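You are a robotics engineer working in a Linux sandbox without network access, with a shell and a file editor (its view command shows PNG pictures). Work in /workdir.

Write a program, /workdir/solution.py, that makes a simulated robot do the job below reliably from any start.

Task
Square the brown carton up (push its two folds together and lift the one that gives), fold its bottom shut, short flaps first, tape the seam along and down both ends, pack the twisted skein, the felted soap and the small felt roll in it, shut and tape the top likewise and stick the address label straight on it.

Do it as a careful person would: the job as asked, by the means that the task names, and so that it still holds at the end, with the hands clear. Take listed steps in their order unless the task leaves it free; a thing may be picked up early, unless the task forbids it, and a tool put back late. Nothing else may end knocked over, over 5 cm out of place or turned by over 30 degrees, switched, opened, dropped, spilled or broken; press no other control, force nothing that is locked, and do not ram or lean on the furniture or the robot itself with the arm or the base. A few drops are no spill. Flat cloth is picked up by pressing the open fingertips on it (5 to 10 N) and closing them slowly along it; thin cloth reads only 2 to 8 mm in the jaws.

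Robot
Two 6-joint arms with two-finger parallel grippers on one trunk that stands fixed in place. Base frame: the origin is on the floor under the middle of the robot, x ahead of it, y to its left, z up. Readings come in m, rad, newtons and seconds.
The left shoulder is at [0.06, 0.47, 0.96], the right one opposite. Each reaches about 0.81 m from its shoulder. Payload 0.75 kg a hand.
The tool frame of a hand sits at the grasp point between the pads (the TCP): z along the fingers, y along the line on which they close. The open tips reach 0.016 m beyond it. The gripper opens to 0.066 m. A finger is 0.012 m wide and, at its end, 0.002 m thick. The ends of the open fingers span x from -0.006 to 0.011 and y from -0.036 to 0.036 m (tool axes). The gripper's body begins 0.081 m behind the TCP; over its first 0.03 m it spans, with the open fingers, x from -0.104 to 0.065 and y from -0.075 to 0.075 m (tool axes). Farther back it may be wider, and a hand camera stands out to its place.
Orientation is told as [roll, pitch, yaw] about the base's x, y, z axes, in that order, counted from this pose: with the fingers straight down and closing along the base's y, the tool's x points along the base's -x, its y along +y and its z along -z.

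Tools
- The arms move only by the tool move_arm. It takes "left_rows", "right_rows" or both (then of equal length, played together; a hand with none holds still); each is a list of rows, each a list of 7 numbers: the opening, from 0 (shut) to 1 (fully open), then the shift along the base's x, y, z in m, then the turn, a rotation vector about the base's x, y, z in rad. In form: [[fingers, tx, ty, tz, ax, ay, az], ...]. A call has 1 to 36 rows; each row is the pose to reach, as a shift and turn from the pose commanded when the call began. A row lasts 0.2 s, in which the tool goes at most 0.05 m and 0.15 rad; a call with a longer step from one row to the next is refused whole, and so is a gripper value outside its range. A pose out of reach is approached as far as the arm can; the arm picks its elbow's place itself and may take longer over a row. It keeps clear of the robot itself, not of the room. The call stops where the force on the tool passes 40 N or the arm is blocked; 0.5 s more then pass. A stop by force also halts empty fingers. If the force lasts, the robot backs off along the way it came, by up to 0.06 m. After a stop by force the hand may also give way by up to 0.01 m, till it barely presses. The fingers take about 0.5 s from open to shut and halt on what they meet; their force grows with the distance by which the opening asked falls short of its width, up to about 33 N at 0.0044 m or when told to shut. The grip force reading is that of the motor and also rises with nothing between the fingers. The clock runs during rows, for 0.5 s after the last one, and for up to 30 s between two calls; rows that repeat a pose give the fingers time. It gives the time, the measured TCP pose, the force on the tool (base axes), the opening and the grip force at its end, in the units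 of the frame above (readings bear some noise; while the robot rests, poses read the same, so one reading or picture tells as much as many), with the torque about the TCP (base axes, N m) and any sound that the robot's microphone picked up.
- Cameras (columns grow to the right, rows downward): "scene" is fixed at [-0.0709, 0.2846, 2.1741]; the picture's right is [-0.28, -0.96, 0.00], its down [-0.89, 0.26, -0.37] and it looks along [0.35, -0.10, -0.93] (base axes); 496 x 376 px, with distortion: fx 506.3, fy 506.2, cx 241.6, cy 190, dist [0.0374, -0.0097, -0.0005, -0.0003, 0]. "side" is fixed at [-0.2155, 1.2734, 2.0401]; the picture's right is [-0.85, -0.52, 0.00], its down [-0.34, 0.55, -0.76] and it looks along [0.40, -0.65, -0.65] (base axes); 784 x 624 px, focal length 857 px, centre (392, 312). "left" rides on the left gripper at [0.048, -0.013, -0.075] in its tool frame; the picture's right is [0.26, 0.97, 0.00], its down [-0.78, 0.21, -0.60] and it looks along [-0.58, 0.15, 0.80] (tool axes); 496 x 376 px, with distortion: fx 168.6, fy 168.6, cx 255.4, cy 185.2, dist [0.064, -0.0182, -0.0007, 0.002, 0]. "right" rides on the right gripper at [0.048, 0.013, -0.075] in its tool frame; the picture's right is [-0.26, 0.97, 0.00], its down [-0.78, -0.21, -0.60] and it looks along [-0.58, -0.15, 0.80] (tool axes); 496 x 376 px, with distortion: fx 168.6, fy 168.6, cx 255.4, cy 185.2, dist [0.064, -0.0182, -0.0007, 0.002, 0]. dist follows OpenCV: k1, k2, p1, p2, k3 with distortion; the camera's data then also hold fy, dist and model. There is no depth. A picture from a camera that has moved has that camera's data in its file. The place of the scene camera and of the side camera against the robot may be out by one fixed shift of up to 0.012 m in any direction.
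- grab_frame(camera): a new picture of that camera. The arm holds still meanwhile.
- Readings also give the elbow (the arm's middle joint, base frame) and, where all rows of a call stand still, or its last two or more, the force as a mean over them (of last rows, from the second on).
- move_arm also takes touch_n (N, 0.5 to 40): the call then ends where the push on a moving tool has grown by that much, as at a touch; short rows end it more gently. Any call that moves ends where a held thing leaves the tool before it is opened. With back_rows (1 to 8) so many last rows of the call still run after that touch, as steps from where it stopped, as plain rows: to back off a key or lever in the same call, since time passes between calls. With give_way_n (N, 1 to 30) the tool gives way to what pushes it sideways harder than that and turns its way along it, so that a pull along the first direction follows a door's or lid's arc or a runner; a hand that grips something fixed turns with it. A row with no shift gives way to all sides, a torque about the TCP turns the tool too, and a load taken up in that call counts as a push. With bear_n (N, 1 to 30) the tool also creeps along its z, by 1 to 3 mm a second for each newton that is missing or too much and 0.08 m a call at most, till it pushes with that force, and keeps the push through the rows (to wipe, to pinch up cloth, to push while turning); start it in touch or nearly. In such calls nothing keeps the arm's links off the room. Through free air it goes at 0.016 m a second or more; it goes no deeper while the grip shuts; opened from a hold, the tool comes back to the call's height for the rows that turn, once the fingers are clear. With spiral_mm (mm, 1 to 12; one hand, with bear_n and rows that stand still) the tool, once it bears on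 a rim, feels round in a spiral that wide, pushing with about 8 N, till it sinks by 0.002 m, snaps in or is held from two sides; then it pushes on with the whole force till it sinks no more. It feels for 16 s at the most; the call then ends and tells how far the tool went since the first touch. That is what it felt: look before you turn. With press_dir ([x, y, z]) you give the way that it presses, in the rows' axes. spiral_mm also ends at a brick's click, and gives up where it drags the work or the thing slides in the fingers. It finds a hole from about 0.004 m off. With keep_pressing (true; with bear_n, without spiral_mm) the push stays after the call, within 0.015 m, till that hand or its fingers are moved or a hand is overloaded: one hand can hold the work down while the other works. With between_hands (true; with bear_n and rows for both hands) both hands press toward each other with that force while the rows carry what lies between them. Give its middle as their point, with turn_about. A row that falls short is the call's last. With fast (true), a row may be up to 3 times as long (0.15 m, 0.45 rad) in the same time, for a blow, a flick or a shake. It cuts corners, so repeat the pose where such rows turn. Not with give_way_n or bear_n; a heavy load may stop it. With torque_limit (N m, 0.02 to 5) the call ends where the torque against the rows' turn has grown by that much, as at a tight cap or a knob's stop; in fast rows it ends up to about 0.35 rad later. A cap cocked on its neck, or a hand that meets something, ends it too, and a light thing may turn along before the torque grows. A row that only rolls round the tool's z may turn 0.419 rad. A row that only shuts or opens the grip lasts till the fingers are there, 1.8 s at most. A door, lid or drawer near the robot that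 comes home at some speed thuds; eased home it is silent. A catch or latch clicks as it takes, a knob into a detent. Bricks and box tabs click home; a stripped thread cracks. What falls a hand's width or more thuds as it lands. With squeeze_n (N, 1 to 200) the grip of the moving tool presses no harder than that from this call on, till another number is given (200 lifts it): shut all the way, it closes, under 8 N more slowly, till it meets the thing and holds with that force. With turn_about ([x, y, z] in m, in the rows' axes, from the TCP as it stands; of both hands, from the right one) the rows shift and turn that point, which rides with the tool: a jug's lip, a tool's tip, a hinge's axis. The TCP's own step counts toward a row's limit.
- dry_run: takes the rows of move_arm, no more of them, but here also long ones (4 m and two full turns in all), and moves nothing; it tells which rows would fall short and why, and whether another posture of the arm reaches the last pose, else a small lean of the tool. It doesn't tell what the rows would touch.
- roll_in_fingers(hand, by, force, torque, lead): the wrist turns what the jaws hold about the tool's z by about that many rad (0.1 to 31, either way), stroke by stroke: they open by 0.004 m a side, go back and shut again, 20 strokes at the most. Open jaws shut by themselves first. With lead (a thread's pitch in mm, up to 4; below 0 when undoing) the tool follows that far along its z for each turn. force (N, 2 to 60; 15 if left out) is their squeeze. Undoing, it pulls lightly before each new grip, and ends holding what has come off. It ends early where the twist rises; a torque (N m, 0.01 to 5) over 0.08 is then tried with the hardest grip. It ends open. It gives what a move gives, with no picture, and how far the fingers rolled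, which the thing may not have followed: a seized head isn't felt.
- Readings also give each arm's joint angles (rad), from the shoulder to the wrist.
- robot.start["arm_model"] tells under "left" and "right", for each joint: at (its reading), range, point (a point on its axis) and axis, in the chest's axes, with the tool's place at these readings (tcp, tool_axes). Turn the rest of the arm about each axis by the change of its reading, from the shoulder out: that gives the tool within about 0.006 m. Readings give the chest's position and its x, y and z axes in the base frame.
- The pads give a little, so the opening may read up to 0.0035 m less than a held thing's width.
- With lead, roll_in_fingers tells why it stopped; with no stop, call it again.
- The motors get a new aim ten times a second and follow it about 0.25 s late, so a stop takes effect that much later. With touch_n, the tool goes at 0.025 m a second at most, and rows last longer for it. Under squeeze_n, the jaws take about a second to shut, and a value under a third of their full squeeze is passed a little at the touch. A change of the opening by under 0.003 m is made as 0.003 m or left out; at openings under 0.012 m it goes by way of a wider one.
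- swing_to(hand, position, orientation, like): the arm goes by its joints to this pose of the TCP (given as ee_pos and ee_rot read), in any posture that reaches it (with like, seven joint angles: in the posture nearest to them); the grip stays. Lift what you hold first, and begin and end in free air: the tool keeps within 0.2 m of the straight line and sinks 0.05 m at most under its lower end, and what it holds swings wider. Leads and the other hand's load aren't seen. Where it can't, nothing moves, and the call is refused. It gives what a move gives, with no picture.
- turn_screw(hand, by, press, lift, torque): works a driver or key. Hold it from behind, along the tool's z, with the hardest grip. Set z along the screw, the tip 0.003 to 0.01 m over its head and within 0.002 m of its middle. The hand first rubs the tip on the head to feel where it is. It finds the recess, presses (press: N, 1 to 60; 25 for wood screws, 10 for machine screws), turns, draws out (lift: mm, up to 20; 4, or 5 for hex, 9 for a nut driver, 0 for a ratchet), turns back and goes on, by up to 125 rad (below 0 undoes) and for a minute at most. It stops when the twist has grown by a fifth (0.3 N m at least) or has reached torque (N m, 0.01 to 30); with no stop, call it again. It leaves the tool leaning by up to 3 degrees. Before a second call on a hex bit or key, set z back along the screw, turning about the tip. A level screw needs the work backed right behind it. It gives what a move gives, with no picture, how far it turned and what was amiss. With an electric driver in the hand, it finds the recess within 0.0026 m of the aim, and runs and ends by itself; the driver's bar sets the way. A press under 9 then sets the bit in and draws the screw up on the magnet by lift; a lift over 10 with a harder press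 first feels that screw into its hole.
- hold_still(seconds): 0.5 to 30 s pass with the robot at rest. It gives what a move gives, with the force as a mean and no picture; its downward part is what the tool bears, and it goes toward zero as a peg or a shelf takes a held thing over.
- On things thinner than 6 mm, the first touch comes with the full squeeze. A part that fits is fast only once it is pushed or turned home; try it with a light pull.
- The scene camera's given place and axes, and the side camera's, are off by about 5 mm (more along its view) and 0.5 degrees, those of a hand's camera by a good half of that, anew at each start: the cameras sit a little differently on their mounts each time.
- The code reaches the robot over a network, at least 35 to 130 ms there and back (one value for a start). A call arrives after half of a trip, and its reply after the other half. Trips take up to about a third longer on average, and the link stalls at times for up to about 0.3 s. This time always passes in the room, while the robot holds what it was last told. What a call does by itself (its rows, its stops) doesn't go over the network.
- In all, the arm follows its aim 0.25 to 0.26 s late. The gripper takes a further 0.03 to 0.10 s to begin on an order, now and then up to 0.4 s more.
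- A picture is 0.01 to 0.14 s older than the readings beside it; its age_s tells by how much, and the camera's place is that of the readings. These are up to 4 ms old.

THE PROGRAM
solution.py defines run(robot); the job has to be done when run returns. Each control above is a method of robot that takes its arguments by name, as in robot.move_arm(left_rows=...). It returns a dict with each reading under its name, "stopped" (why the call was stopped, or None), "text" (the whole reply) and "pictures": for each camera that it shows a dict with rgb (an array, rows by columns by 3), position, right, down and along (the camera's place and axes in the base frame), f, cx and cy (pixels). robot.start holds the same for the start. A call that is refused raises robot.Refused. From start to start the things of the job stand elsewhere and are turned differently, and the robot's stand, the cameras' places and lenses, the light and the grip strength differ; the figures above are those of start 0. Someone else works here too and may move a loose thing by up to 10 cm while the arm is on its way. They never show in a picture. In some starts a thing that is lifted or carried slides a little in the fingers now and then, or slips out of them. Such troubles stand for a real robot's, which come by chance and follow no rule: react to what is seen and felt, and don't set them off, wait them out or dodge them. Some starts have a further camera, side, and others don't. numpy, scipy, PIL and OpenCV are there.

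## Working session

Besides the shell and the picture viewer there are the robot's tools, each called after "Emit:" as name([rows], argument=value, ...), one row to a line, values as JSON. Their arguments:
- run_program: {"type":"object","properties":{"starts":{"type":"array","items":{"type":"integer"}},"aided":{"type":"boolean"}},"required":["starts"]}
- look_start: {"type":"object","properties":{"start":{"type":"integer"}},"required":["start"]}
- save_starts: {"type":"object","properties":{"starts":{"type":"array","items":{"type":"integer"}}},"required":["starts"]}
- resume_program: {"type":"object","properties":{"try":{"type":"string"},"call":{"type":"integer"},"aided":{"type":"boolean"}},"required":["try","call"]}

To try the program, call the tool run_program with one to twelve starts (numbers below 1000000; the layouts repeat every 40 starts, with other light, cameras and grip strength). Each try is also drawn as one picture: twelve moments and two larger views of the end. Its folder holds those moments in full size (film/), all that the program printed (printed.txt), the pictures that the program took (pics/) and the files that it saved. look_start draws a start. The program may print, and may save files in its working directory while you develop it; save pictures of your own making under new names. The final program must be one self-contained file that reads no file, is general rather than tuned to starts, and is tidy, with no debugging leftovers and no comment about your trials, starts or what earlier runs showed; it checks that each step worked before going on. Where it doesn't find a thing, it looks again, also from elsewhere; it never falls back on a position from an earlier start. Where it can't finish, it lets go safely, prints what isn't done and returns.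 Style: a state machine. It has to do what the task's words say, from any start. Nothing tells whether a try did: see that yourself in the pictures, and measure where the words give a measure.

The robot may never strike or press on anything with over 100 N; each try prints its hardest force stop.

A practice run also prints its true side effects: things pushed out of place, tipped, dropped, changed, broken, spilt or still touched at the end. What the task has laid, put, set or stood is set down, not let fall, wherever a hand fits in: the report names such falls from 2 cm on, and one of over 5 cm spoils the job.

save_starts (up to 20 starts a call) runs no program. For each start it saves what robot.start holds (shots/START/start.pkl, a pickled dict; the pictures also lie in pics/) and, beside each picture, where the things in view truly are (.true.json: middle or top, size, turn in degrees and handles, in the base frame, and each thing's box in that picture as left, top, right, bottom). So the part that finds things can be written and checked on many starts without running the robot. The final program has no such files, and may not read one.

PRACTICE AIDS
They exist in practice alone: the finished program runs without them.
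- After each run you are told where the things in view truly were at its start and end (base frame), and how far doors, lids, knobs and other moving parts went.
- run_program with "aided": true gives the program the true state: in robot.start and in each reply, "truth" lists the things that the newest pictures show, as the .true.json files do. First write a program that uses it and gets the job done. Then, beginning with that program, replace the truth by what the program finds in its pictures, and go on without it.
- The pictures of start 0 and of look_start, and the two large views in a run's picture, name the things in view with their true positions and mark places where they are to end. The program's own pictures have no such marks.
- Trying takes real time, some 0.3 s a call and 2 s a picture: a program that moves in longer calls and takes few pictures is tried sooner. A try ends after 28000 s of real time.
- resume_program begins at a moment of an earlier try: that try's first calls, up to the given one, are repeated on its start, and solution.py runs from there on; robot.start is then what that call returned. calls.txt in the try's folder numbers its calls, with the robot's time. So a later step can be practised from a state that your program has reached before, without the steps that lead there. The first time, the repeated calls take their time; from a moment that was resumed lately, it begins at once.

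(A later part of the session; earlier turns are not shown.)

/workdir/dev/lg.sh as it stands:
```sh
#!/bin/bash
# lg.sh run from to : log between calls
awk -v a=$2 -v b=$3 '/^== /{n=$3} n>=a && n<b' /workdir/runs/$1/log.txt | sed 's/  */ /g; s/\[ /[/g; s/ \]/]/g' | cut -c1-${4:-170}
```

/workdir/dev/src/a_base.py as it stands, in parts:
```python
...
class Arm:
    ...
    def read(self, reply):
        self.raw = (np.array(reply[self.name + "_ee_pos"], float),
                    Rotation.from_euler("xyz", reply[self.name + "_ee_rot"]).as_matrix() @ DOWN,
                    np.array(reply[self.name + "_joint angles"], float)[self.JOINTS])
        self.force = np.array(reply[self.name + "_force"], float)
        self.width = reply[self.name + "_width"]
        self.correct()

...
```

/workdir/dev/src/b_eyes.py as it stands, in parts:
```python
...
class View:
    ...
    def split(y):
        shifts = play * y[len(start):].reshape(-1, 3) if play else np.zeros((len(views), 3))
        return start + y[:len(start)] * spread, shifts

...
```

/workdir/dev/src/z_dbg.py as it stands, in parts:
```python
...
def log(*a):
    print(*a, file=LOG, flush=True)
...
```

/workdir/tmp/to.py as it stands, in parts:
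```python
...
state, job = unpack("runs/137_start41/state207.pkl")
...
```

View /workdir/tmp/a.png

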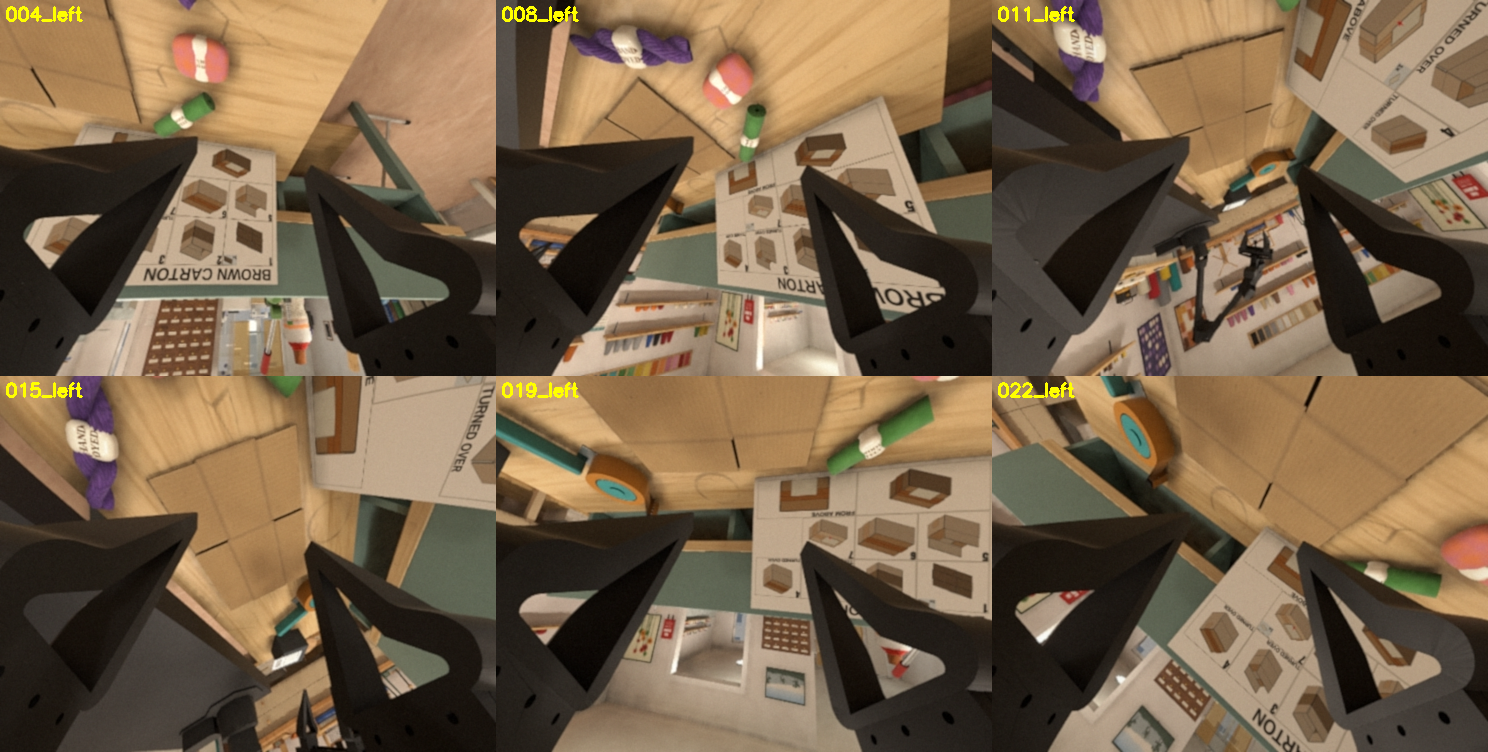

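```bash
cd /workdir; cat dev/src/z_dbg.py | head -150; ls runs/177_start203/state1[0-9][0-9].pkl; grep -n "self.front" dev/src/c_job.py | cut -c1-190
```

```text
# ---------------------------------------------------------------- development aids
import pickle, time, os, glob, traceback, json
np.set_printoptions(precision=3, suppress=True, linewidth=200)
CFG = json.load(open("/workdir/tmp/cfg.json"))
LOG = open("log.txt", "w")
def log(*a):
    print(*a, file=LOG, flush=True)
SAID = collections.Counter()
def say(*a):
    kind = str(a[0]).split()[0]; SAID[kind] += 1
    if SAID[kind] <= CFG.get("lines", 3) or kind == "File": print(*a)
    log(*a)
class Spy:
    Refused = Exception
    def __init__(self, robot):
        self.robot, self.start, self.n, self.truth, self.last, self.Refused = robot, robot.start, 0, {}, robot.start, robot.Refused
    def move_arm(self, **k):
        self.n += 1; self.last = self.robot.move_arm(**k); r = self.last["stopped"]
        with open("forces.txt", "a") as f: print(self.n, *(v for s in ("left", "right") for key in ("_joint angles", "_force", "_wrist_torque") for v in self.last[s + key]), file=f)
        if r and "limit" in r: log("  TEXT", self.last["text"][:400].replace("\n", " | "))
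        if r: (log if "as much as was asked" in r or "left the tool" in r and not (JOB[0].R.holds or "left hand" in r) else say)(f"  STOP {self.n}", r[8:90])
        for line in self.last["text"].split("\n"):
            if "out of reach" in line: log("  FAR", line[:10], line[58:260])
        return self.last
    def swing_to(self, **k):
        self.n += 1; self.last = self.robot.swing_to(**k); log(f" [{self.n} flip {k['hand']}]", self.last["stopped"]); return self.last
    def grab_frame(self, **k):
        self.n += 1; r = self.robot.grab_frame(**k)
        self.truth.update({t["name"]: {**t, "n": self.n} for t in r.get("truth", [])}); return r
    def __getstate__(self):
        return {k: v for k, v in self.__dict__.items() if k in ("n", "truth")}
    def fresh(self, age=3):
        return {k: t for k, t in self.truth.items() if t["n"] > self.n - age}
_row = Arm.row
def row(self, p, R, gain):
    miss = self.ik(p, R)[1]
    if miss > 0.002:
        self.missed = max(getattr(self, "missed", 0), miss)
    return _row(self, p, R, gain)
Arm.row = row
_go = Hands.go
SHORTS = {"left bottom flap": "lb", "right bottom flap": "rb", "front bottom flap": "fb", "back bottom flap": "bb", "left top flap": "lt", "right top flap": "rt", "front top flap": "ft", "back top flap": "bt", "left wall": "W", "right wall": "W", "back wall": "Wb"}
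def peek(hands, cams=None):
    spy = hands.robot; cams = cams or CFG.get("cams", ["scene"]); n0 = spy.n
    for c in cams: spy.grab_frame(camera=c)
    T = spy.fresh(len(cams)); c = T.get("brown carton"); spy.n = n0
    for t in T.values(): t["n"] = n0 - 10
    A = {SHORTS[k[13:]]: round(t["now"], 1) for k, t in T.items() if k[13:] in SHORTS}
    out = " ".join(f"{k}{v}" for k, v in sorted(A.items()) if v) + (f" c {c['centre']} {c['yaw']:.0f} t{c.get('tilt')}" if c else "")
    for name in CFG.get("things", []):
        t = T.get(NAMES[name]); out += f" {name} {t['centre']} {t['yaw']:.0f} t{t.get('tilt')}" if t else ""
    t, job = T.get("teal tape gun"), JOB[0]
    if t and c and hands.R.holds == "gun" and job.seat:
        G = hands.R.R @ job.seat[1]; a, b = unit(G @ vec(-0.093, -0.018, 0)), unit(np.subtract(t["handles"][0], t["centre"]))
        G = turn(np.cross(a, b)) @ G; r = t["centre"] + G @ ROLLER; mid, yaw = true_middle(T, job.carton); e = heading(yaw)
        out += f" ROLLER {(1000 * vec((r - mid) @ e, (r - mid) @ heading(yaw + 90), r[2] - job.carton.top[2])).round()} psi {wrap(math.degrees(math.atan2(G[2, 0], -G[:, 0] @ e)) + 180) - 180:.0f} err {((hands.R.p + hands.R.R @ job.roller - r) * 1000).round()} axis {np.degrees(G[:, 2] @ e):.1f} {np.degrees(G[2, 2]):.1f}"
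    log("      ", out); return T
JOB = [None]
def true_middle(T, carton):
    c, e = np.array(T["brown carton"]["centre"]), heading(T["brown carton"]["yaw"])
    n = np.cross(Z, e); n *= np.sign(n @ (carton.middle - c))
    return c + 0.072 * n, carton.yaw + wrap(T["brown carton"]["yaw"] - carton.yaw, 180)
def go(self, ways, *a, **k):
    import sys
    f = sys._getframe(1); where = f"{f.f_code.co_name}:{f.f_lineno}"
    if f.f_code.co_name in CFG.get("peek", []):
        ways = {x: [w] if isinstance(w, tuple) else list(w) for x, w in ways.items()}; n = max(map(len, ways.values())); m = CFG.get("every", 1)
        for i in range(0, n, m):
            go1(self, {x: w[min(i, len(w) - 1):i + m] for x, w in ways.items()}, where, *a, **{**k, "free": k.get("free") and i + m >= n}); peek(self)
    else:
        go1(self, ways, where, *a, **k)
def go1(self, ways, where, *a, **k):
    n = len(self.heard)
    r = None
    try:
        _go(self, ways, *a, **k)
    except Stopped as ex:
        r = ex
    log(f" [{self.robot.n} {self.robot.last['time_s']:.0f}s {where}]", *(f"{x.name[0]} {x.tip} e{((x.p - x.aim[0]) * 1000).round().astype(int)} r{np.degrees(norm(rotvec(x.R @ x.aim[1].T))):.0f} F{x.force.round().astype(int)} w{x.width}" + (f" T{norm(self.robot.last['right_wrist_torque']):.2f} g{self.robot.last['right_gripper_force']:.0f}" if x.holds == "gun" else "") for x in ways))
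    for x in ways:
        if getattr(x, "missed", 0):
            (say if x.missed > 0.008 else log)(f"  REACH {where} {x.name} short {x.missed:.3f} to {x.aim[0]} q {x.aim_q.round(2)}"); x.missed = 0.0
        if norm(x.q - x.aim_q) > 0.5:
            say(f"  OFF {self.robot.n} {where} {x.name} q {x.q.round(2)} aim {x.aim_q.round(2)}")
    if self.heard[n:]:
        log("   heard", self.heard[n:][:200])
    if r:
        log("  ^ raised in", where); raise r
Hands.go = go
_choose = Hands.choose
def choose(self, arm, *a, **k):
    r = _choose(self, arm, *a, **k); (say if r[2] > 3.5 else log)(f"  choose {arm.name}", [round(float(v), 3) for v in r[0]], r[1].round(1), f"{r[2]:.2f}"); return r
Hands.choose = choose
SPY = [None]
def dump(tag, views, *more):
    pickle.dump(([(v.rgb, v.camera, v.position, v.axes, v.K, v.dist, v.gain) for v in views], SPY[0].fresh(len(views)), *more), open(f"{tag}{SPY[0].n:03d}.pkl", "wb"))
def carton_error(c, numbers, T):
    k = Carton(c.pose, 0, 0, 0); k.numbers = numbers; out = []
    for f in range(4):
        m = k.crease(f)[0]
        t = min((t for n, t in T.items() if n.endswith("flap")), key=lambda t: norm(m - t["pivot"]), default=None)
        out.append("?" if not t or norm(m - t["pivot"]) > 0.045 else f"{'{:.0f},{:.0f},{:.0f}'.format(*((m - t['pivot']) * 1000))}@{numbers[4 + f]:.0f}/{t['now']:.0f}")
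    return " ".join(out)
_fit = Carton.fit
def fit(self, views, span, doubt=()):
    t0 = time.process_time(); numbers, share = _fit(self, views, span, doubt)
    if self.pose == "lying": dump("fit", views, self.pose, self.numbers.copy(), span, doubt, numbers)
    log(f"  fit {SPY[0].n} {self.pose} {numbers[0]:.3f} {numbers[1]:.3f} {numbers[2]:.0f} sh{numbers[3]:.0f} q{share:.2f}", carton_error(self, numbers, SPY[0].fresh()), f"{time.process_time() - t0:.0f}s")
    return numbers, share
Carton.fit = fit
_find_carton = find_carton
def find_carton(cartons, views, flaps, widest):
    numbers, share, c = _find_carton(cartons, views, flaps, widest); e = carton_error(c, numbers, SPY[0].fresh())
    dump("fit", views, c.pose, c.numbers.copy(), widest, flaps, numbers)
    bad = share < 0.72 or SPY[0].truth and ("?" in e or any(max(map(abs, v[:3])) > 14 or abs(v[3] - v[4]) > 14 and min(v[3:]) < 82 for v in (list(map(float, re.split("[,@/]", w))) for w in e.split())))
    (say if CFG.get("fits") or bad else log)(f"  FIT {SPY[0].n} {c.pose[:3]} {numbers[0]:.3f} {numbers[1]:.3f} {numbers[2]:.0f} sh{numbers[3]:.0f} q{share:.2f}", e if SPY[0].truth else numbers[4:].round())
    return numbers, share, c
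_find_flat = find_flat
def find_flat(views, *a):
    p, share = _find_flat(views, *a); t = SPY[0].fresh(len(views)).get("brown carton")
    log("  flat", p, f"{share:.2f}", t and (t["centre"], t["yaw"])); return p, share
NAMES = dict(skein='twisted skein', roll='small felt roll', soap='felted soap', gun='teal tape gun', label='address label'); NAMES['standing gun'] = NAMES['gun']
_spot = spot
_tape_shown = Carton.tape_shown
def tape_shown(self, views):
    import sys
    if sys._getframe(1).f_code.co_name == "fit": return _tape_shown(self, views)
    r = _tape_shown(self, views); dump("tape", views, self.pose, self.numbers); (log if r.min() > 0.25 else say)("  tape", r.round(2)); return r
Carton.tape_shown = tape_shown
_init = Trouble.__init__
def init(self, *a):
    _init(self, *a); log("  TROUBLE", *a)
Trouble.__init__ = init
_watch = Job.watch
def watch(self, *a, **k):
    _watch(self, *a, **k); c = self.carton
    if len(a) < 2: log("  tips", *(((x.tip - c.top) @ rot(Z, c.yaw) * 1000).round() for x in (self.L, self.R) if x not in a))
Job.watch = watch
def spot(name, views, *a, **k):
    p, score = _spot(name, views, *a, **k); t = SPY[0].fresh(len(views) * 2).get(NAMES[name])
    if len(views) < 5: dump("spot", views, name, a, p)
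    log("  spot", name, p, f"{score:.2f}", t and f"err {((p[:2] - t['centre'][:2]) * 1000).round()} {wrap(p[2] - t['yaw'] - 90 * (name == 'label'), 180):.0f}"); return p, score
_label_offset = label_offset
def label_offset(view, place):
    off, share = _label_offset(view, place); dump("lab", [view], place); log(f"  label off {(off * 1000).round()} q{share:.2f}"); return off, share
_held = find_held_gun
def find_held_gun(view, p, R):
    seat, share = _held(view, p, R); (share < 0.7) and dump("held", [view], p, R, seat)
runs/177_start203/state125.pkl
runs/177_start203/state156.pkl
runs/177_start203/state175.pkl
runs/177_start203/state179.pkl
runs/177_start203/state193.pkl
72:        self.places, self.homes, self.flat, self.opening, self.carton, self.front = {}, {}, None, 0, None, 0.2
276:        self.front = table_front(views)
277:        self.solid["back"] = [between((self.front + 0.35, -0.02, 0), (1, 0.7, 1.04)), between((self.front + 0.49, -1, 0), (1, 1, 1.1))]
280:            place, score = spot(name, [v for v in views if not v.arm or v.arm.side == side], (self.front + 0.2, 0.36 * side), 0.3)
291:        x = max(nearest, self.front + 0.03 + 0.05 * abs(cos(yaw)) + 0.025 * abs(sin(yaw)))
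305:        place = self.berth(ramp(self.front, 0.33, 0.38, -27, -35), ramp(self.front, 0.29, 0.37, 0.015, -0.01),
316:        return ramp(self.front, 0.28, 0.38, 0.04, 0.09)
347:        x = max(0.37, self.front + 0.07)
371:            places = [vec(x, y, yaw) for x in np.arange(max(0.31, self.front + 0.08), self.front + 0.26, 0.02)
```

```bash
cd /workdir; sed -n 150,230p dev/src/z_dbg.py; cat dev/lay.py | head -30; cat > tmp/fr.py <<'E'
import pickletools,glob,re,sys,pickle,struct
import numpy as np
class Dummy:
    def __setstate__(s,d):
        s.__dict__.update(d if isinstance(d,dict) else {})
class U(pickle.Unpickler):
    def find_class(s,m,n):
        try: return super().find_class(m,n)
        except Exception: return type(n,(Dummy,),{})
def load(f): return U(open(f,'rb')).load()
if __name__=="__main__":
  for f in sorted(glob.glob('runs/177_start203/state*.pkl'),key=lambda f:int(re.findall(r'state(\d+)',f)[0]))[:8]:
    j=load(f); print(f,type(j), [getattr(x,'front',None) if not isinstance(x,dict) else x.get('front') for x in (j if isinstance(j,(tuple,list)) else [j])])
E
python3 tmp/fr.py
```

```text
    seat, share = _held(view, p, R); (share < 0.7) and dump("held", [view], p, R, seat)
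    log(f"  held {np.degrees(np.arcsin(seat[1][2, 0])):.0f}/{np.degrees(np.arctan2(seat[1][1, 0], seat[1][0, 0])):.0f} roller {(seat[0] + seat[1] @ ROLLER)} q{share:.2f}"); return seat, share
def key(r):
    return np.r_[r["left_ee_pos"], r["right_ee_pos"], r["left_ee_rot"], r["right_ee_rot"], r["time_s"] * 0.002]
def run(robot):
    spy = SPY[0] = Spy(robot); job, state = Job(spy), "survey"; JOB[0] = job
    if robot.start["time_s"] > 1:
        f = min(sorted(glob.glob("/workdir/runs/*/state*.key"), reverse=True), key=lambda f: round(norm(np.loadtxt(f) - key(robot.start)), 3))
        state, old = unpack(open(f[:-3] + "pkl", "rb").read()); print("resumed", f[14:], state, f"{norm(np.loadtxt(f) - key(robot.start)):.3f}")
        if norm(np.loadtxt(f) - key(robot.start)) > 0.05: return
        state = CFG.get("as", {}).get(state, state)
        spy.n, spy.truth = old.hands.robot.n, old.hands.robot.truth; old.hands.robot = spy
        if "gun" in old.places: old.homes.setdefault("gun", (old.places["gun"], []))
        if "taped" not in old.__dict__: old.taped = set(CFG.get("taped", []))
        old.label_bite = CFG.get("bite", 0.03); old.go = old.hands.go; old.hands.heard = ''; job.__dict__.update(old.__dict__)
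    trail, seen = [], {}
    try:
        while state != "done":
            open(f"state{spy.n:03d}.pkl", "wb").write(pack((state, job))); np.savetxt(f"state{spy.n:03d}.key", key(spy.last))
            log("==", state, spy.n); trail.append(f"{state.replace('fold_', '')}@{spy.n}"); seen[state] = seen.get(state, 0) + 1
            if not hasattr(job, state) or seen[state] > CFG.get('max', 5) or state == CFG.get("stop") and seen[state] >= CFG.get("nth", 1) and len(trail) > 1:
                break
            state = job.step(state)
    except Exception:
        say("".join(traceback.format_exc().splitlines(True)[-4:]))
    print(" ".join(trail), "->", state)
import io
CLASSES = dict(Job=Job, Hands=Hands, Arm=Arm, Eyes=Eyes, Carton=Carton, Spy=Spy)
def pack(x):
    class P(pickle.Pickler):
        def persistent_id(self, o):
            return o.__name__ if isinstance(o, type) and o in CLASSES.values() else None
    go_, x[1].go = x[1].go, None
    b = io.BytesIO(); P(b).dump(x); x[1].go = go_; return b.getvalue()
def unpack(b):
    class U(pickle.Unpickler):
        def persistent_load(self, i):
            return CLASSES[i]
    return U(io.BytesIO(b)).load()
_roll_tape = Job.roll_tape
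def roll_tape(self, *st):
    n = _roll_tape(self, *st); log(f" rips{n} at {(self.roller_at * 1000).round().astype(int)}"); return n
Job.roll_tape = roll_tape
import json, numpy as np, math
def things(s):
    T={}
    for c in ('side','scene','left','right'):
        try:
            for t in json.load(open(f'/workdir/shots/{s}/pics/000_{c}.true.json'))['things']: T.setdefault(t['name'],t)
        except FileNotFoundError: pass
    return T
def H(d): return np.array([math.cos(math.radians(d)),math.sin(math.radians(d))])
def rect(c,yaw,l,w):
    u=H(yaw);v=H(yaw+90)
    return np.array([np.array(c[:2])+a*l/2*u+b*w/2*v for a in np.linspace(-1,1,15) for b in np.linspace(-1,1,7)])
def gunpts(t):
    u=H(t['yaw']);v=H(t['yaw']+90);c=np.array(t['centre'][:2])
    P=[c+0.04*u+0.0085*v+0.054*H(a) for a in range(0,360,15)]+[c+a*u+(-0.018+b)*v for a in np.linspace(-0.155,-0.02,10) for b in (-0.013,0.013)]+[c+0.1415*u-0.0505*v+0.014*H(a) for a in range(0,360,60)]+[c+0.13*u-0.025*v]
    return np.array(P)
if __name__=='__main__':
  for s in range(40):
    T=things(s); c=T['brown carton']; e=H(c['yaw']); n=H(c['yaw']+90); C=np.array(c['centre'][:2])
    items=np.vstack([rect(T[k]['centre'],T[k]['yaw'],*T[k]['size'][:2]) for k in ('twisted skein','felted soap','small felt roll') if k in T])
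    if 'teal tape gun' not in T or 'address label' not in T: print(s,C,c['yaw'],'hidden',[k for k in ('teal tape gun','address label') if k not in T]); continue
    g=gunpts(T['teal tape gun'])
    def clear(P,side,band):
        a=(P-C)@e; b=(P-C)@n
        m=np.abs(b)<band
        if not m.any(): return 0.3
        return min(0.3,(-0.105-a[m].max()) if side<0 else (a[m].min()-0.245))
    print(s,C,int(c['yaw']),'L %.3f %.3f  R %.3f %.3f'%(clear(items,-1,0.05),clear(items,-1,0.125),clear(g,1,0.05),clear(g,1,0.125)),'gun',T['teal tape gun']['centre'][:2],int(T['teal tape gun']['yaw']),'lab',T['address label']['centre'][:2] if 'address label' in T else None,int(T['address label']['yaw']),'leaf',T['leaflet']['centre'][:2],int(T['leaflet']['yaw']))

_things = thingsTraceback (most recent call last):
  File "/workdir/tmp/fr.py", line 13, in <module>
    j=load(f); print(f,type(j), [getattr(x,'front',None) if not isinstance(x,dict) else x.get('front') for x in (j if isinstance(j,(tuple,list)) else [j])])
  File "/workdir/tmp/fr.py", line 10, in load
    def load(f): return U(open(f,'rb')).load()
                        ~~~~~~~~~~~~~~~~~~~~^^
_pickle.UnpicklingError: A load persistent id instruction was encountered, but no persistent_load function was specified.
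```

```bash
cd /workdir; cat > tmp/fr.py <<'E'
import glob,re,sys,pickle
import numpy as np
class Dummy:
    def __setstate__(s,d):
        s.__dict__.update(d if isinstance(d,dict) else {})
class U(pickle.Unpickler):
    def persistent_load(s,i): return type(i,(Dummy,),{})
def load(f): return U(open(f,'rb')).load()
def states(run): return sorted(glob.glob(run+'/state*.pkl'),key=lambda f:int(re.findall(r'state(\d+)',f)[0]))
if __name__=="__main__":
  for f in states('runs/177_start203')[:7]:
    s,j=load(f); print(f,s,j.front)
  import collections
  F=collections.defaultdict(list)
  for run in sorted(glob.glob('runs/1[2-7]*_start*')):
    fs=states(run)
    if len(fs)>2 and fs[0].endswith('000.pkl'):
      try:
        s,j=load(fs[1]); F[int(run.split('start')[1])%40].append((int(run.split('start')[1]),round(float(j.front),3)))
      except Exception as e: pass
  for k in sorted(F): print(k,sorted(set(F[k])))
E
python3 tmp/fr.py
```

```text
runs/177_start203/state000.pkl survey 0.2
runs/177_start203/state032.pkl survey 0.42700000000000027
runs/177_start203/state063.pkl survey 0.42700000000000027
runs/177_start203/state094.pkl survey 0.42700000000000027
runs/177_start203/state125.pkl survey 0.42700000000000027
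runs/177_start203/state156.pkl square 0.17800000000000002
runs/177_start203/state175.pkl inspect_lying 0.17800000000000002
0 [(40, 0.325), (80, 0.322), (80, 0.325), (120, 0.325), (160, 0.325), (200, 0.325)]
1 [(41, 0.277), (81, 0.28), (121, 0.28), (161, 0.28), (201, 0.28)]
2 [(42, 0.235), (82, 0.232), (122, 0.235), (162, 0.232), (202, 0.232)]
3 [(43, 0.163), (83, 0.16), (123, 0.163), (163, 0.163), (203, 0.427)]
4 [(84, 0.232), (124, 0.232), (164, 0.232), (204, 0.232)]
5 [(85, 0.283), (125, 0.283), (165, 0.283), (205, 0.283)]
6 [(86, 0.328), (126, 0.328), (166, 0.328)]
7 [(87, 0.226), (127, 0.226), (167, 0.226)]
8 [(88, 0.328), (128, 0.328), (168, 0.328)]
9 [(89, 0.28), (129, 0.28), (169, 0.28)]
10 [(90, 0.277), (130, 0.277), (170, 0.277)]
11 [(91, 0.331), (131, 0.331), (171, 0.334)]
12 [(92, 0.286), (132, 0.286), (172, 0.289)]
13 [(53, 0.328), (93, 0.325), (93, 0.328), (133, 0.328), (173, 0.328)]
14 [(94, 0.283), (134, 0.283), (174, 0.28)]
15 [(15, 0.223), (95, 0.223), (135, 0.223), (175, 0.223)]
16 [(16, 0.238), (56, 0.238), (96, 0.238), (136, 0.238), (176, 0.238)]
17 [(97, 0.286), (177, 0.289)]
18 [(98, 0.232), (178, 0.232)]
19 [(99, 0.277), (179, 0.277)]
20 [(20, 0.283), (100, 0.283), (180, 0.283)]
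21 [(101, 0.331), (181, 0.331)]
22 [(102, 0.229), (182, 0.229)]
23 [(23, 0.328), (103, 0.331), (183, 0.328)]
24 [(24, 0.232), (104, 0.232), (184, 0.229), (184, 0.232)]
25 [(25, 0.328), (105, 0.328), (145, 0.328), (185, 0.328)]
26 [(106, 0.379), (146, 0.379), (186, 0.379), (226, 0.379)]
27 [(27, 0.277), (107, 0.277), (147, 0.277), (187, 0.277)]
28 [(28, 0.277), (108, 0.277), (148, 0.277), (188, 0.277)]
29 [(29, 0.235), (109, 0.235), (149, 0.235), (189, 0.235)]
30 [(30, 0.286), (110, 0.286), (150, 0.286), (190, 0.286)]
31 [(31, 0.331), (111, 0.331), (151, 0.331), (191, 0.328)]
32 [(32, 0.28), (112, 0.28), (152, 0.277), (192, 0.277)]
33 [(33, 0.232), (113, 0.229), (153, 0.232), (193, 0.229), (193, 0.232)]
34 [(34, 0.331), (114, 0.331), (154, 0.328), (194, 0.331)]
35 [(35, 0.232), (115, 0.232), (155, 0.232), (195, 0.235)]
36 [(36, 0.283), (116, 0.283), (156, 0.28), (196, 0.283)]
37 [(37, 0.325), (117, 0.328), (157, 0.325), (197, 0.328)]
38 [(38, 0.28), (118, 0.277), (158, 0.277), (198, 0.277)]
39 [(79, 0.229), (119, 0.226), (159, 0.229), (199, 0.229)]
```

```bash
cd /workdir; cat > tmp/fr2.py <<'E'
exec(open('tmp/fr.py').read().split('if __name__')[0])
F={}
for run in sorted(glob.glob('runs/1[5-7]*_start*')):
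    fs=states(run)
    if len(fs)>2 and fs[0].endswith('000.pkl'):
        s,j=load(fs[1])
        if j.places: F[int(run.split('start')[1])%40]=(round(float(j.front),3),round(float(j.flat[0]-j.front),3),[round(float(p[0]-j.front),2) for p in j.places.values()])
for k in sorted(F): print(k,F[k])
E
python3 tmp/fr2.py | cut -c1-80; dev/lg.sh 177_start203 262 395 210 | cut -c1-200 | head -150
```

```text
0 (0.325, 0.163, [0.19, 0.06, 0.14, 0.2, 0.17])
1 (0.28, 0.182, [0.05, 0.25, 0.25, 0.2, 0.21])
2 (0.232, 0.147, [0.06, 0.18, 0.26, 0.25, 0.31])
3 (0.163, 0.209, [0.08, 0.29, 0.19, 0.28, 0.13])
4 (0.232, 0.183, [0.14, 0.13, 0.3, 0.2, 0.21])
5 (0.283, 0.14, [0.07, 0.15, 0.2, 0.25, 0.22])
6 (0.328, 0.184, [0.14, 0.05, 0.17, 0.2, 0.21])
7 (0.226, 0.132, [0.11, 0.16, 0.27, 0.19, 0.3])
8 (0.328, 0.131, [0.05, 0.18, 0.15, 0.17, 0.22])
9 (0.28, 0.108, [0.07, 0.2, 0.23, 0.18, 0.17])
10 (0.277, 0.135, [0.19, 0.17, 0.09, 0.23, 0.28])
11 (0.334, 0.078, [0.08, 0.26, 0.18, 0.21, 0.29])
12 (0.289, 0.154, [0.08, 0.19, 0.21, 0.22, 0.27])
13 (0.328, 0.11, [0.15, 0.14, 0.26, 0.25, 0.26])
14 (0.28, 0.184, [0.05, 0.3, 0.2, 0.2, 0.21])
15 (0.223, 0.186, [0.14, 0.05, 0.17, 0.27, 0.15])
16 (0.238, 0.184, [0.11, 0.25, 0.19, 0.2, 0.21])
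17 (0.289, 0.104, [0.06, 0.24, 0.17, 0.21, 0.31])
18 (0.232, 0.183, [0.21, 0.3, 0.08, 0.2, 0.21])
19 (0.277, 0.173, [0.06, 0.23, 0.25, 0.2, 0.26])
20 (0.283, 0.123, [0.15, 0.27, 0.16, 0.22, 0.12])
21 (0.331, 0.153, [0.1, 0.26, 0.13, 0.26, 0.23])
22 (0.229, 0.155, [0.08, 0.25, 0.17, 0.2, 0.21])
23 (0.328, 0.11, [0.05, 0.26, 0.14, 0.22, 0.31])
24 (0.232, 0.152, [0.15, 0.16, 0.24, 0.18, 0.14])
25 (0.328, 0.163, [0.09, 0.23, 0.23, 0.23, 0.16])
26 (0.379, 0.12, [0.15, 0.25, 0.18, 0.26, 0.12])
27 (0.277, 0.147, [0.05, 0.18, 0.17, 0.21, 0.26])
28 (0.277, 0.142, [0.07, 0.17, 0.27, 0.23, 0.22])
29 (0.235, 0.181, [0.06, 0.19, 0.19, 0.2, 0.21])
30 (0.286, 0.133, [0.12, 0.23, 0.25, 0.22, 0.19])
31 (0.328, 0.171, [0.25, 0.21, 0.07, 0.26, 0.3])
32 (0.277, 0.183, [0.07, 0.18, 0.18, 0.2, 0.21])
33 (0.229, 0.159, [0.07, 0.15, 0.21, 0.21, 0.14])
34 (0.331, 0.128, [0.11, 0.17, 0.24, 0.2, 0.21])
35 (0.235, 0.183, [0.08, 0.17, 0.28, 0.2, 0.21])
36 (0.283, 0.137, [0.09, 0.13, 0.23, 0.18, 0.2])
37 (0.328, 0.159, [0.05, 0.25, 0.18, 0.27, 0.15])
38 (0.277, 0.192, [0.09, 0.25, 0.23, 0.24, 0.22])
39 (0.229, 0.172, [0.06, 0.18, 0.19, 0.27, 0.13])
== take_gun 262
 choose right [40.0, -6.0] [0.6 -0. 2.3 -1. 0.3 -1.9] 1.36
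 [263 425s travel:558] r [0.414 -0.265 0.886] e[2 0 0] r0 F[0 1 3] w0.0561
 spot gun [0.442 -0.231 22.462] 0.84 err [-9. 1.] -1
 [266 427s reach_for:1326] r [0.412 -0.265 0.82] e[0 -1 1] r1 F[1 0 1] w0.0561
 spot gun [0.44 -0.233 22.022] 0.92 err [-11. -1.] -1
 [268 429s grasp_gun:1862] r [0.412 -0.263 0.757] e[0 1 0] r0 F[-2 -2 4] w0.0561
 [269 431s jaws:427] r [0.412 -0.261 0.756] e[-1 3 0] r1 F[-2 -1 4] w0.0218
 [270 434s take_gun:1912] r [0.412 -0.263 0.884] e[-1 1 -3] r1 F[2 0 -8] w0.0218 T0.28 g21
== right_gun 270
 held 57/1 roller [0.104 0.035 0.16] q0.82
 choose right [0.04, -70.0] [0.4 0.1 1.3 0.6 1.4 -0.6] 0.14
 [272 441s travel:558] r [0.419 -0.167 1.109] e[0 0 -1] r1 F[-7 -4 -6] w0.0218 T0.19 g22
 held 58/1 roller [0.104 0.034 0.16] q0.79
 [274 446s right_gun:1932] r [0.429 -0.152 1.121] e[1 -1 -4] r1 F[2 1 -8] w0.0218 T0.22 g21
 held 34/0 roller [0.156 0.034 0.11] q0.80
== tape 275
 choose right [] [0.7 0.3 1.2 0.4 0.7 -0.6] 0.38
 [276 450s travel:558] r [0.496 -0.048 1.142] e[-2 2 3] r1 F[-7 -5 -8] w0.0218 T0.31 g21
 held 34/1 roller [0.159 0.034 0.111] q0.79
 [278 454s roll_tape:1974] r [0.54 -0.073 1.058] e[2 0 1] r1 F[-1 -1 -2] w0.0218 T0.12 g21
 rips0 at [143 1 -35]
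 held 35/1 roller [0.158 0.034 0.112] q0.79
 [280 455s roll_tape:1974] r [0.514 -0.055 1.047] e[-13 13 -7] r4 F[12 4 -4] w0.0224 T0.81 g21
 rips0 at [109 1 -45]
 held 34/-4 roller [0.162 0.022 0.11] q0.79
 [282 456s roll_tape:1974] r [0.51 -0.051 1.053] e[-18 17 -5] r6 F[-2 -5 -6] w0.0241 T0.91 g21
 rips0 at [106 1 -41]
 held 32/-9 roller [0.167 0.007 0.105] q0.79
 [284 457s roll_tape:1974] r [0.511 -0.05 1.056] e[-15 16 -9] r6 F[15 4 -4] w0.0248 T0.90 g21
 heard rip
 rips1 at [111 1 -39]
 held 30/-12 roller [0.171 -0.002 0.1] q0.79
 [286 460s roll_tape:1974] r [0.484 -0.037 1.096] e[-16 14 -7] r6 F[13 3 -4] w0.0257 T0.66 g21
 heard rip
 held 28/-15 roller [0.175 -0.012 0.095] q0.81
 [288 464s roll_tape:1974] r [0.399 -0.002 1.113] e[-1 -1 0] r1 F[5 8 -1] w0.0218 T0.18 g20
 heard rip
 held 27/1 roller [0.176 0.035 0.091] q0.79
 [290 466s roll_tape:1974] r [0.376 0.008 1.108] e[4 -5 -5] r2 F[4 6 2] w0.0218 T0.47 g21
 rips2 at [80 -5 10]
 held 27/-0 roller [0.176 0.032 0.093] q0.79
 [292 468s roll_tape:1974] r [0.363 0.017 1.114] e[6 -2 -4] r3 F[-2 -4 0] w0.0218 T0.57 g21
 heard rip
 rips1 at [45 -1 10]
 [293 473s step_aside:2015] l [0.332 0.12 0.969] e[1 -1 -1] r0 F[4 -7 0] w0.0518
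 heard rip
 choose left [90.0] [0.6 0.5 1.3 -2.3 -1.3 -0.1] 0.80
 [294 476s travel:553] l [0.444 0.046 1.128] e[-1 0 0] r0 F[-4 6 -2] w0.0
 [295 flip left] None
 [296 480s travel:558] l [0.399 0.061 0.964] e[0 0 0] r0 F[-9 5 -2] w0.0
 heard rip, snap
 [297 481s steady:2026] l [0.389 0.043 0.928] e[-1 1 2] r0 F[2 -1 2] w0.0
 [298 483s steady:2027] l [0.388 0.044 0.907] e[-2 1 -8] r1 F[3 -2 12] w0.0
 held 25/2 roller [0.186 0.039 0.091] q0.75
 [300 487s roll_tape:1974] r [0.29 0.054 1.102] e[6 -1 -20] r2 F[-1 -8 -5] w0.0218 T0.35 g22
 held 9/4 roller [0.176 0.046 0.023] q0.73
 [302 492s roll_tape:1974] r [0.212 0.105 1.059] e[10 2 -17] r2 F[1 -8 -3] w0.0218 T0.24 g21
 held 12/-7 roller [0.188 0.013 0.036] q0.50
 [304 498s roll_tape:1974] r [0.105 0.143 1.004] e[8 3 1] r2 F[2 -6 -1] w0.0218 T0.41 g21
 rips0 at [-129 5 -3]
 [305 503s tear_tape:2010] r [0.193 0.109 1.225] e[2 3 -4] r1 F[0 3 -7] w0.0218 T0.19 g20
== right_gun 305
 held 15/-10 roller [0.197 -0.001 0.056] q0.53
 choose right [0.04, -70.0] [0.4 -0.1 2.1 1.8 0.8 -1.7] 0.26
 [307 510s travel:558] r [0.428 -0.157 1.105] e[3 2 -4] r1 F[8 3 -4] w0.0218 T0.21 g21
 held 9/2 roller [0.2 0.04 0.033] q0.63
== tape 308
 choose right [] [0.6 0.2 1.6 -1.4 -0.4 1.1] 1.29
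 [309 514s travel:553] r [0.514 -0.201 1.031] e[0 0 2] r1 F[-6 -2 -5] w0.0218 T0.21 g21
 [311 518s travel:558] r [0.449 -0.327 1.324] e[-1 1 3] r1 F[2 0 -6] w0.0218 T0.23 g21
 [312 flip right] None
 [313 523s travel:558] r [0.504 -0.042 1.135] e[-1 1 0] r1 F[-7 -4 -4] w0.0218 T0.27 g22
 held 4/-6 roller [0.204 0.013 0.015] q0.58
 [315 527s roll_tape:1974] r [0.543 -0.066 1.053] e[0 -1 4] r0 F[-1 -1 -1] w0.0218 T0.08 g21
 rips0 at [141 -1 -32]
 held 12/-9 roller [0.201 -0. 0.046] q0.56
 [317 530s roll_tape:1974] r [0.503 -0.029 1.041] e[-29 31 -5] r4 F[8 6 -8] w0.0218 T0.13 g21
 rips0 at [80 9 -41]
 held 10/-7 roller [0.202 0.009 0.034] q0.55
 [319 532s roll_tape:1974] r [0.498 -0.033 1.045] e[-33 27 -5] r5 F[8 5 -7] w0.0218 T0.17 g21
 rips0 at [78 2 -37]
 held 11/-8 roller [0.201 0.005 0.039] q0.56
 [321 534s roll_tape:1974] r [0.49 -0.029 1.051] e[-39 30 -6] r5 F[8 6 -8] w0.0218 T0.26 g21
 rips0 at [72 2 -32]
 held 10/-7 roller [0.201 0.009 0.036] q0.54
 [323 536s roll_tape:1974] r [0.483 -0.026 1.057] e[-43 31 -5] r6 F[9 6 -7] w0.0218 T0.26 g21
 rips0 at [68 2 -27]
 held 11/-8 roller [0.201 0.008 0.037] q0.55
 [325 539s roll_tape:1974] r [0.457 -0.016 1.089] e[-45 28 -4] r6 F[8 6 -5] w0.0218 T0.27 g21
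 held 9/-9 roller [0.201 0.003 0.032] q0.58
 [327 544s roll_tape:1974] r [0.406 -0.005 1.095] e[-4 -10 -8] r2 F[6 6 -5] w0.0218 T0.23 g22
 held 11/-9 roller [0.2 0.001 0.039] q0.57
 [329 546s roll_tape:1974] r [0.384 0.014 1.084] e[1 -2 -16] r3 F[-2 -4 -4] w0.0218 T0.35 g21
 rips0 at [64 -8 -5]
 held 60/-17 roller [0.107 0.002 0.171] q0.59
 [331 549s roll_tape:1974] r [0.368 0.026 1.085] e[2 2 -20] r3 F[-4 -6 -5] w0.0218 T0.40 g21
 rips0 at [26 -5 -8]
 [332 552s tear_tape:2010] r [0.373 0.031 1.22] e[4 8 -5] r1 F[1 3 -5] w0.0218 T0.23 g21
 [333 556s step_aside:2015] l [0.432 0.135 0.956] e[1 1 -5] r1 F[0 -1 -5] w0.0
== put_gun 333
 held 9/-7 roller [0.2 0.009 0.033] q0.55
 choose right [] [0.6 0. 2.3 -0.9 0.3 -2.] 0.90
 [335 558s travel:553] r [0.372 0.031 1.22] e[3 8 -5] r1 F[0 3 -6] w0.0218 T0.25 g21
 [337 564s travel:558] r [0.42 -0.333 1.444] e[2 6 1] r0 F[4 1 0] w0.0218 T0.33 g21
 [338 flip right] None
 [340 574s travel:558] r [0.424 -0.257 0.892] e[0 2 3] r1 F[-1 1 3] w0.0221 T0.26 g21
 [341 578s put_back:1250] r [0.422 -0.26 0.76] e[-1 0 -1] r0 F[-5 -2 3] w0.0218 T0.18 g21
 [342 580s jaws:427] r [0.424 -0.259 0.76] e[0 0 -1] r0 F[-3 -1 4] w0.066
 [343 582s put_back:1253] r [0.423 -0.26 0.888] e[-1 -1 -1] r0 F[2 0 -4] w0.066
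== check_tape 343
 [344 585s travel:553] l [0.564 0.093 1.194] e[1 -1 -2] r0 F[9 -5 0] w0.066
 [345 flip left] None
 [346 593s travel:558] l [0.311 0.175 1.102] e[0 0 0] r0 F[5 -4 2] w0.066 r [0.31 -0.164 1.101] e[-1 -2 -2] r0 F[1 2 -4] w0.066
 fit 349 bottom up 0.347 0.010 -27 sh1 q0.24 ? -23,-32,4@90/90 -32,9,-4@90/90 ? 0s
 fit 349 bottom up 0.325 0.036 -15 sh-3 q0.33 ? ? ? ? 1s
 fit 349 bottom up 0.292 0.121 -7 sh-2 q0.84 -2,1,-0@90/90 -3,-0,-0@90/90 -4,-1,-0@90/90 -3,-0,-0@90/90 1s
 FIT 349 bot 0.292 0.121 -7 sh-2 q0.84 -2,1,-0@90/90 -3,-0,-0@90/90 -4,-1,-0@90/90 -3,-0,-0@90/90
 [350 601s travel:558] l [0.174 0.291 1.007] e[0 1 3] r1 F[1 -2 3] w0.066 r [0.39 -0.062 1.004] e[1 -1 -1] r0 F[-7 -3 -2] w0.066
 tape [0.01 0.01 0.01 0.01 0.21 0.64 0.66 0.14 0.18 0.03 0.01]
 [354 603s travel:558] l [0.193 0.262 1.043] e[-1 0 -5] r1 F[-1 3 -4] w0.066 r [0.374 -0.032 1.048] e[1 -1 0] r0 F[-8 -7 -5] w0.066
 tape [0.01 0.01 0.01 0.01 0.21 0.64 0.66 0.14 0.18 0.03 0.01]
== shove 357
 choose left [0.0, 30.0] [0.1 0. 2.4 1.2 1.2 -2.4] 0.75
 [358 609s travel:558] l [0.297 0.243 0.92] e[0 -1 0] r0 F[1 -1 3] w0.0459
 choose right [0.0, 10.0] [1. 0.4 2.3 -0.6 -0.9 0.3] 1.05
 [359 612s travel:553] r [0.464 -0.025 0.984] e[0 0 -4] r0 F[6 7 -2] w0.0459
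 [360 flip right] None
 [361 616s travel:558] r [0.267 -0. 0.921] e[-1 0 0] r0 F[1 2 3] w0.0459
 fit 364 bottom up 0.291 0.119 -7 sh-4 q0.79 -4,-0,-0@90/90 -3,-2,-0@90/90 -6,-4,-0@90/90 -7,-2,-0@90/90 0s
 fit 364 bottom up 0.290 0.119 -7 sh-4 q0.79 -4,-0,-0@90/90 -4,-2,-0@90/90 -6,-3,-0@90/90 -7,-2,-0@90/90 1s
 fit 364 bottom up 0.290 0.119 -7 sh-4 q0.79 -4,-0,-0@90/90 -4,-2,-0@90/90 -6,-3,-0@90/90 -6,-2,-0@90/90 1s
 FIT 364 bot 0.290 0.119 -7 sh-4 q0.79 -4,-0,-0@90/90 -4,-2,-0@90/90 -6,-3,-0@90/90 -7,-2,-0@90/90
 [365 619s heave:2087] l [0.295 0.22 0.871] e[0 1 1] r0 F[1 0 2] w0.0459 r [0.27 0.025 0.87] e[-1 1 0] r0 F[-2 -3 4] w0.0459
 [366 621s heave:2090] l [0.291 0.195 0.869] e[0 0 -1] r0 F[-4 13 2] w0.0459 r [0.274 0.05 0.874] e[0 1 3] r0 F[-5 -18 5] w0.0459
 [367 624s heave:2090] l [0.382 0.086 0.881] e[-1 0 -2] r0 F[-2 12 0] w0.0459 r [0.32 -0.047 0.882] e[1 0 -1] r0 F[-1 -4 -7] w0.0459
 [368 627s heave:2090] l [0.394 0.114 0.865] e[-2 1 -2] r1 F[-5 2 1] w0.0459 r [0.306 -0.074 0.866] e[0 -1 -1] r0 F[2 3 -6] w0.0459
 [369 629s heave:2090] l [0.403 0.131 0.934] e[-1 1 -4] r1 F[0 -1 -5] w0.0459 r [0.297 -0.093 0.938] e[-1 -1 0] r0 F[3 4 -6] w0.0459
 [370 631s travel:553] r [0.369 -0.09 0.947] e[1 -1 0] r0 F[1 1 -5] w0.066
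 [371 flip right] None
 [372 637s travel:558] l [0.316 0.184 1.105] e[1 0 2] r1 F[5 -4 4] w0.066 r [0.313 -0.155 1.103] e[-1 -1 1] r0 F[0 1 -3] w0.066
 fit 375 bottom up 0.363 0.015 -26 sh-2 q0.89 -2,1,-0@96/90 -1,1,-0@90/90 -2,0,-0@96/90 -3,1,-0@86/90 1s
 fit 375 bottom up 0.294 0.124 -12 sh2 q0.28 1,24,-4@100/90 ? ? 13,-8,4@90/90 1s
 FIT 375 bot 0.363 0.015 -26 sh-2 q0.89 -2,1,-0@96/90 -1,1,-0@90/90 -2,0,-0@96/90 -3,1,-0@86/90
== check_tape 375
 [376 640s travel:558] l [0.316 0.184 1.102] e[-1 0 0] r0 F[-3 2 -3] w0.066 r [0.317 -0.155 1.102] e[-1 -1 -1] r0 F[-4 -4 -4] w0.066
 fit 379 bottom up 0.363 0.015 -26 sh-2 q0.88 -2,1,-0@96/90 -2,1,-0@90/90 -2,1,-0@96/90 -3,1,-0@86/90 0s
 FIT 379 bot 0.363 0.015 -26 sh-2 q0.88 -2,1,-0@96/90 -2,1,-0@90/90 -2,1,-0@96/90 -3,1,-0@86/90
 [380 644s travel:558] l [0.246 0.184 1.006] e[2 0 1] r0 F[4 -5 2] w0.066 r [0.462 -0.168 1.004] e[2 0 -1] r1 F[-8 -3 -1] w0.066
 tape [0.01 0.02 0.01 -0.01 0.2 0.64 0.65 0.69 0.66 0.01 0.04]
```

```bash
cd /workdir; cat > tmp/gf.py <<'E'
import glob,re,numpy as np
for run in sorted(glob.glob('runs/1[5-7]*_start*')):
    try: t=open(run+'/log.txt').read()
    except: continue
    if not t.startswith('== survey'): continue
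    g=[int(x) for x in re.findall(r' g(\d+)$',t,re.M)]
    segs=re.split(r'^== ',t,flags=re.M)
    out=[]
    for s in segs:
        if s.startswith('tape '):
            h=[(int(a),int(b)) for a,b in re.findall(r'held (-?\d+)/(-?\d+)',s)]
            if h: out.append(f"{h[0][0]}>{h[-1][0]}({max((x[1] for x in h),key=abs)})")
    if g: print(run[5:],int(np.median(g)),*out)
E
python3 tmp/gf.py | sort -k2 -n | awk 'NR<=32 || NR%6==0'; dev/lg.sh 177_start203 395 720 210 | grep -E "^==|held|TROUBLE|tape \[|choose right \[[0-9]+\.0, " | cut -c1-60 | awk '/held/{printf "%s(%s) ",$2,substr($NF,2); next}{print "\n"$0}' | grep -v '^$'
```

```text
157_start150 20 35>24(17) 40>35(-15)
150_start127 21 36>31(15) 40>39(-11)
158_start162 21 34>26(15) 40>44(-12)
177_start203 21 34>12(-15) 4>60(-17) 33>12(-15) 7>7(3) 33>21(-15) 12>7(4) 35>23(17) 43>37(15)
157_start154 22 37>31(12) 39>48(-10)
169_start168 22 32>27(12) 41>48(-14)
172_start184 22 34>26(14) 40>43(-13)
175_start191 22 38>33(12) 41>45(-10)
175_start195 22 35>29(14) 44>50(-9)
153_start128 23 30>28(-9) 40>39(-12)
157_start148 23 35>27(13) 41>48(-7)
158_start156 23 36>33(10) 41>50(-7)
169_start166 23 32>22(16) 40>48(-12)
175_start187 23 35>34(9) 41>46(-10)
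175_start189 23 35>33(11) 40>47(-10)
158_start157 24 38>37(-7) 41>47(-6)
158_start163 24 40>40(9) 40>49(-8)
177_start226 24 28>22(-14) 27>21(-12)
153_start135 25 36>39(9) 45>51(7)
158_start161 25 35>34(-8) 42>49(-8)
169_start170 25 35>34(8) 41>47(7)
175_start193 25 36>34(9) 45>51(-8)
177_start197 25 31>31(8) 41>42(-6)
177_start205 25 31>26(8) 37>37(-8)
157_start153 26 34>32(9) 42>46(8)
158_start158 26 36>37(-7) 41>47(-5)
169_start169 26 34>36(-5) 44>49(-7)
153_start136 27 36>37(9) 45>53(-6)
158_start160 27 30>29(9) 40>47(7)
169_start173 27 27>26(-7) 34>35(-7)
172_start182 27 33>32(-9) 33>34(-9)
177_start200 27 32>33(8) 42>46(-8)
177_start199 28 36>38(-5) 42>44(-5)
172_start183 30 36>39(-6) 39>42(-6)
150_start124 33 31>31(-3) 42>46(-4)
153_start134 33 35>36(-3) 40>42(-3)
158_start159 33 34>37(-3) 41>44(-4)
172_start177 33 35>39(-5) 42>47(-5)
175_start192 33 41>47(-4) 41>45(5)
== right_gun 405
59/1(0.82) 59/1(0.81) 33/0(0.80) 
== tape 410
33/1(0.79) 34/1(0.80) 33/-3(0.80) 32/-7(0.80) 29/-11(0.79) 27/-15(0.79) 26/1(0.80) 26/-0(0.80) 11/5(0.63) 15/6(0.69) 12/3(0.64) 
== right_gun 440
23/-6(0.58) 9/1(0.66) 
== tape 443
7/2(0.67) 12/1(0.63) 10/2(0.64) 11/2(0.62) 11/1(0.64) 11/1(0.63) 10/2(0.62) 6/2(0.69) 7/3(0.58) 
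== put_gun 464
6/3(0.67) 
== check_tape 469
 tape [0.01 0.01 0.01 0.03 0.21 0.64 0.65 -inf -inf 0.01 -0.
 tape [0.01 0.01 0.01 0.03 0.21 0.65 0.65 -inf -inf 0.01 -0.
== shove 483
 choose right [0.0, 10.0] [0.8 0.5 2. -1.1 -1. 0.6] 1.12
== check_tape 501
 tape [-0. 0.01 -0. -0.01 0.21 0.62 0.64 0.7 0.66 0. 0.02]
 tape [0.03 0.01 -0. -0.01 0.21 0.65 0.65 0.7 0.66 0. 0.02]
== fold_left 513
== take_gun 520
 choose right [40.0, -6.0] [0.6 0. 2.3 -1. 0.3 -1.8] 1.20
 choose right [40.0, -3.0] [0.6 0.1 2.2 -1. 0.4 -1.8] 1.02
== right_gun 531
58/1(0.82) 58/1(0.80) 33/0(0.80) 
== tape 536
33/0(0.79) 33/1(0.79) 33/-4(0.81) 31/-9(0.80) 28/-12(0.79) 26/-15(0.79) 25/1(0.80) 25/0(0.80) 19/3(0.75) 21/-0(0.74) 21/-9(0.68) 
== right_gun 566
13/3(0.66) 15/3(0.66) 
== tape 569
12/2(0.69) 15/2(0.62) 13/4(0.63) 13/3(0.63) 13/3(0.63) 14/3(0.64) 14/2(0.64) 6/2(0.69) 7/3(0.70) 
== put_gun 590
7/3(0.68) 
== check_tape 595
 tape [0.01 0.01 0. 0.02 0.16 0.64 0.63 -inf -inf 0. -0.02]
 tape [0.01 0.01 0.01 0.02 0.16 0.64 0.64 -inf -inf 0. -0.02
== shove 609
 choose right [0.0, 10.0] [0.9 0.4 2.2 -0.8 -1. 0.4] 1.08
== check_tape 627
 tape [0.01 0.01 -0. -0. 0.21 0.65 0.65 0.67 0.67 0.02 0.01]
 tape [0.02 0.01 -0. -0. 0.21 0.66 0.65 0.67 0.67 0.02 0.01]
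== fold_left 639
== take_gun 646
 choose right [40.0, -3.0] [0.6 0.1 2.2 -1. 0.3 -1.9] 1.04
 choose right [40.0, -3.0] [0.6 0.1 2.2 -1. 0.4 -1.8] 0.93
== right_gun 657
58/1(0.82) 59/1(0.81) 35/0(0.80) 
== tape 662
35/1(0.80) 35/1(0.79) 35/-4(0.79) 33/-9(0.80) 30/-12(0.80) 31/1(0.79) 32/-1(0.79) 34/-2(0.78) 33/-3(0.79) 33/-3(0.79) 32/1(0.80) 32/1(0.80) 33/2(0.80) 33/4(0.79) 28/11(0.79) 24/15(0.78) 22/16(0.78) 23/16(0.78) 23/16(0.78) 23/16(0.78) 23/16(0.78) 23/17(0.78) 
== put_gun 715
23/14(0.78) 
```

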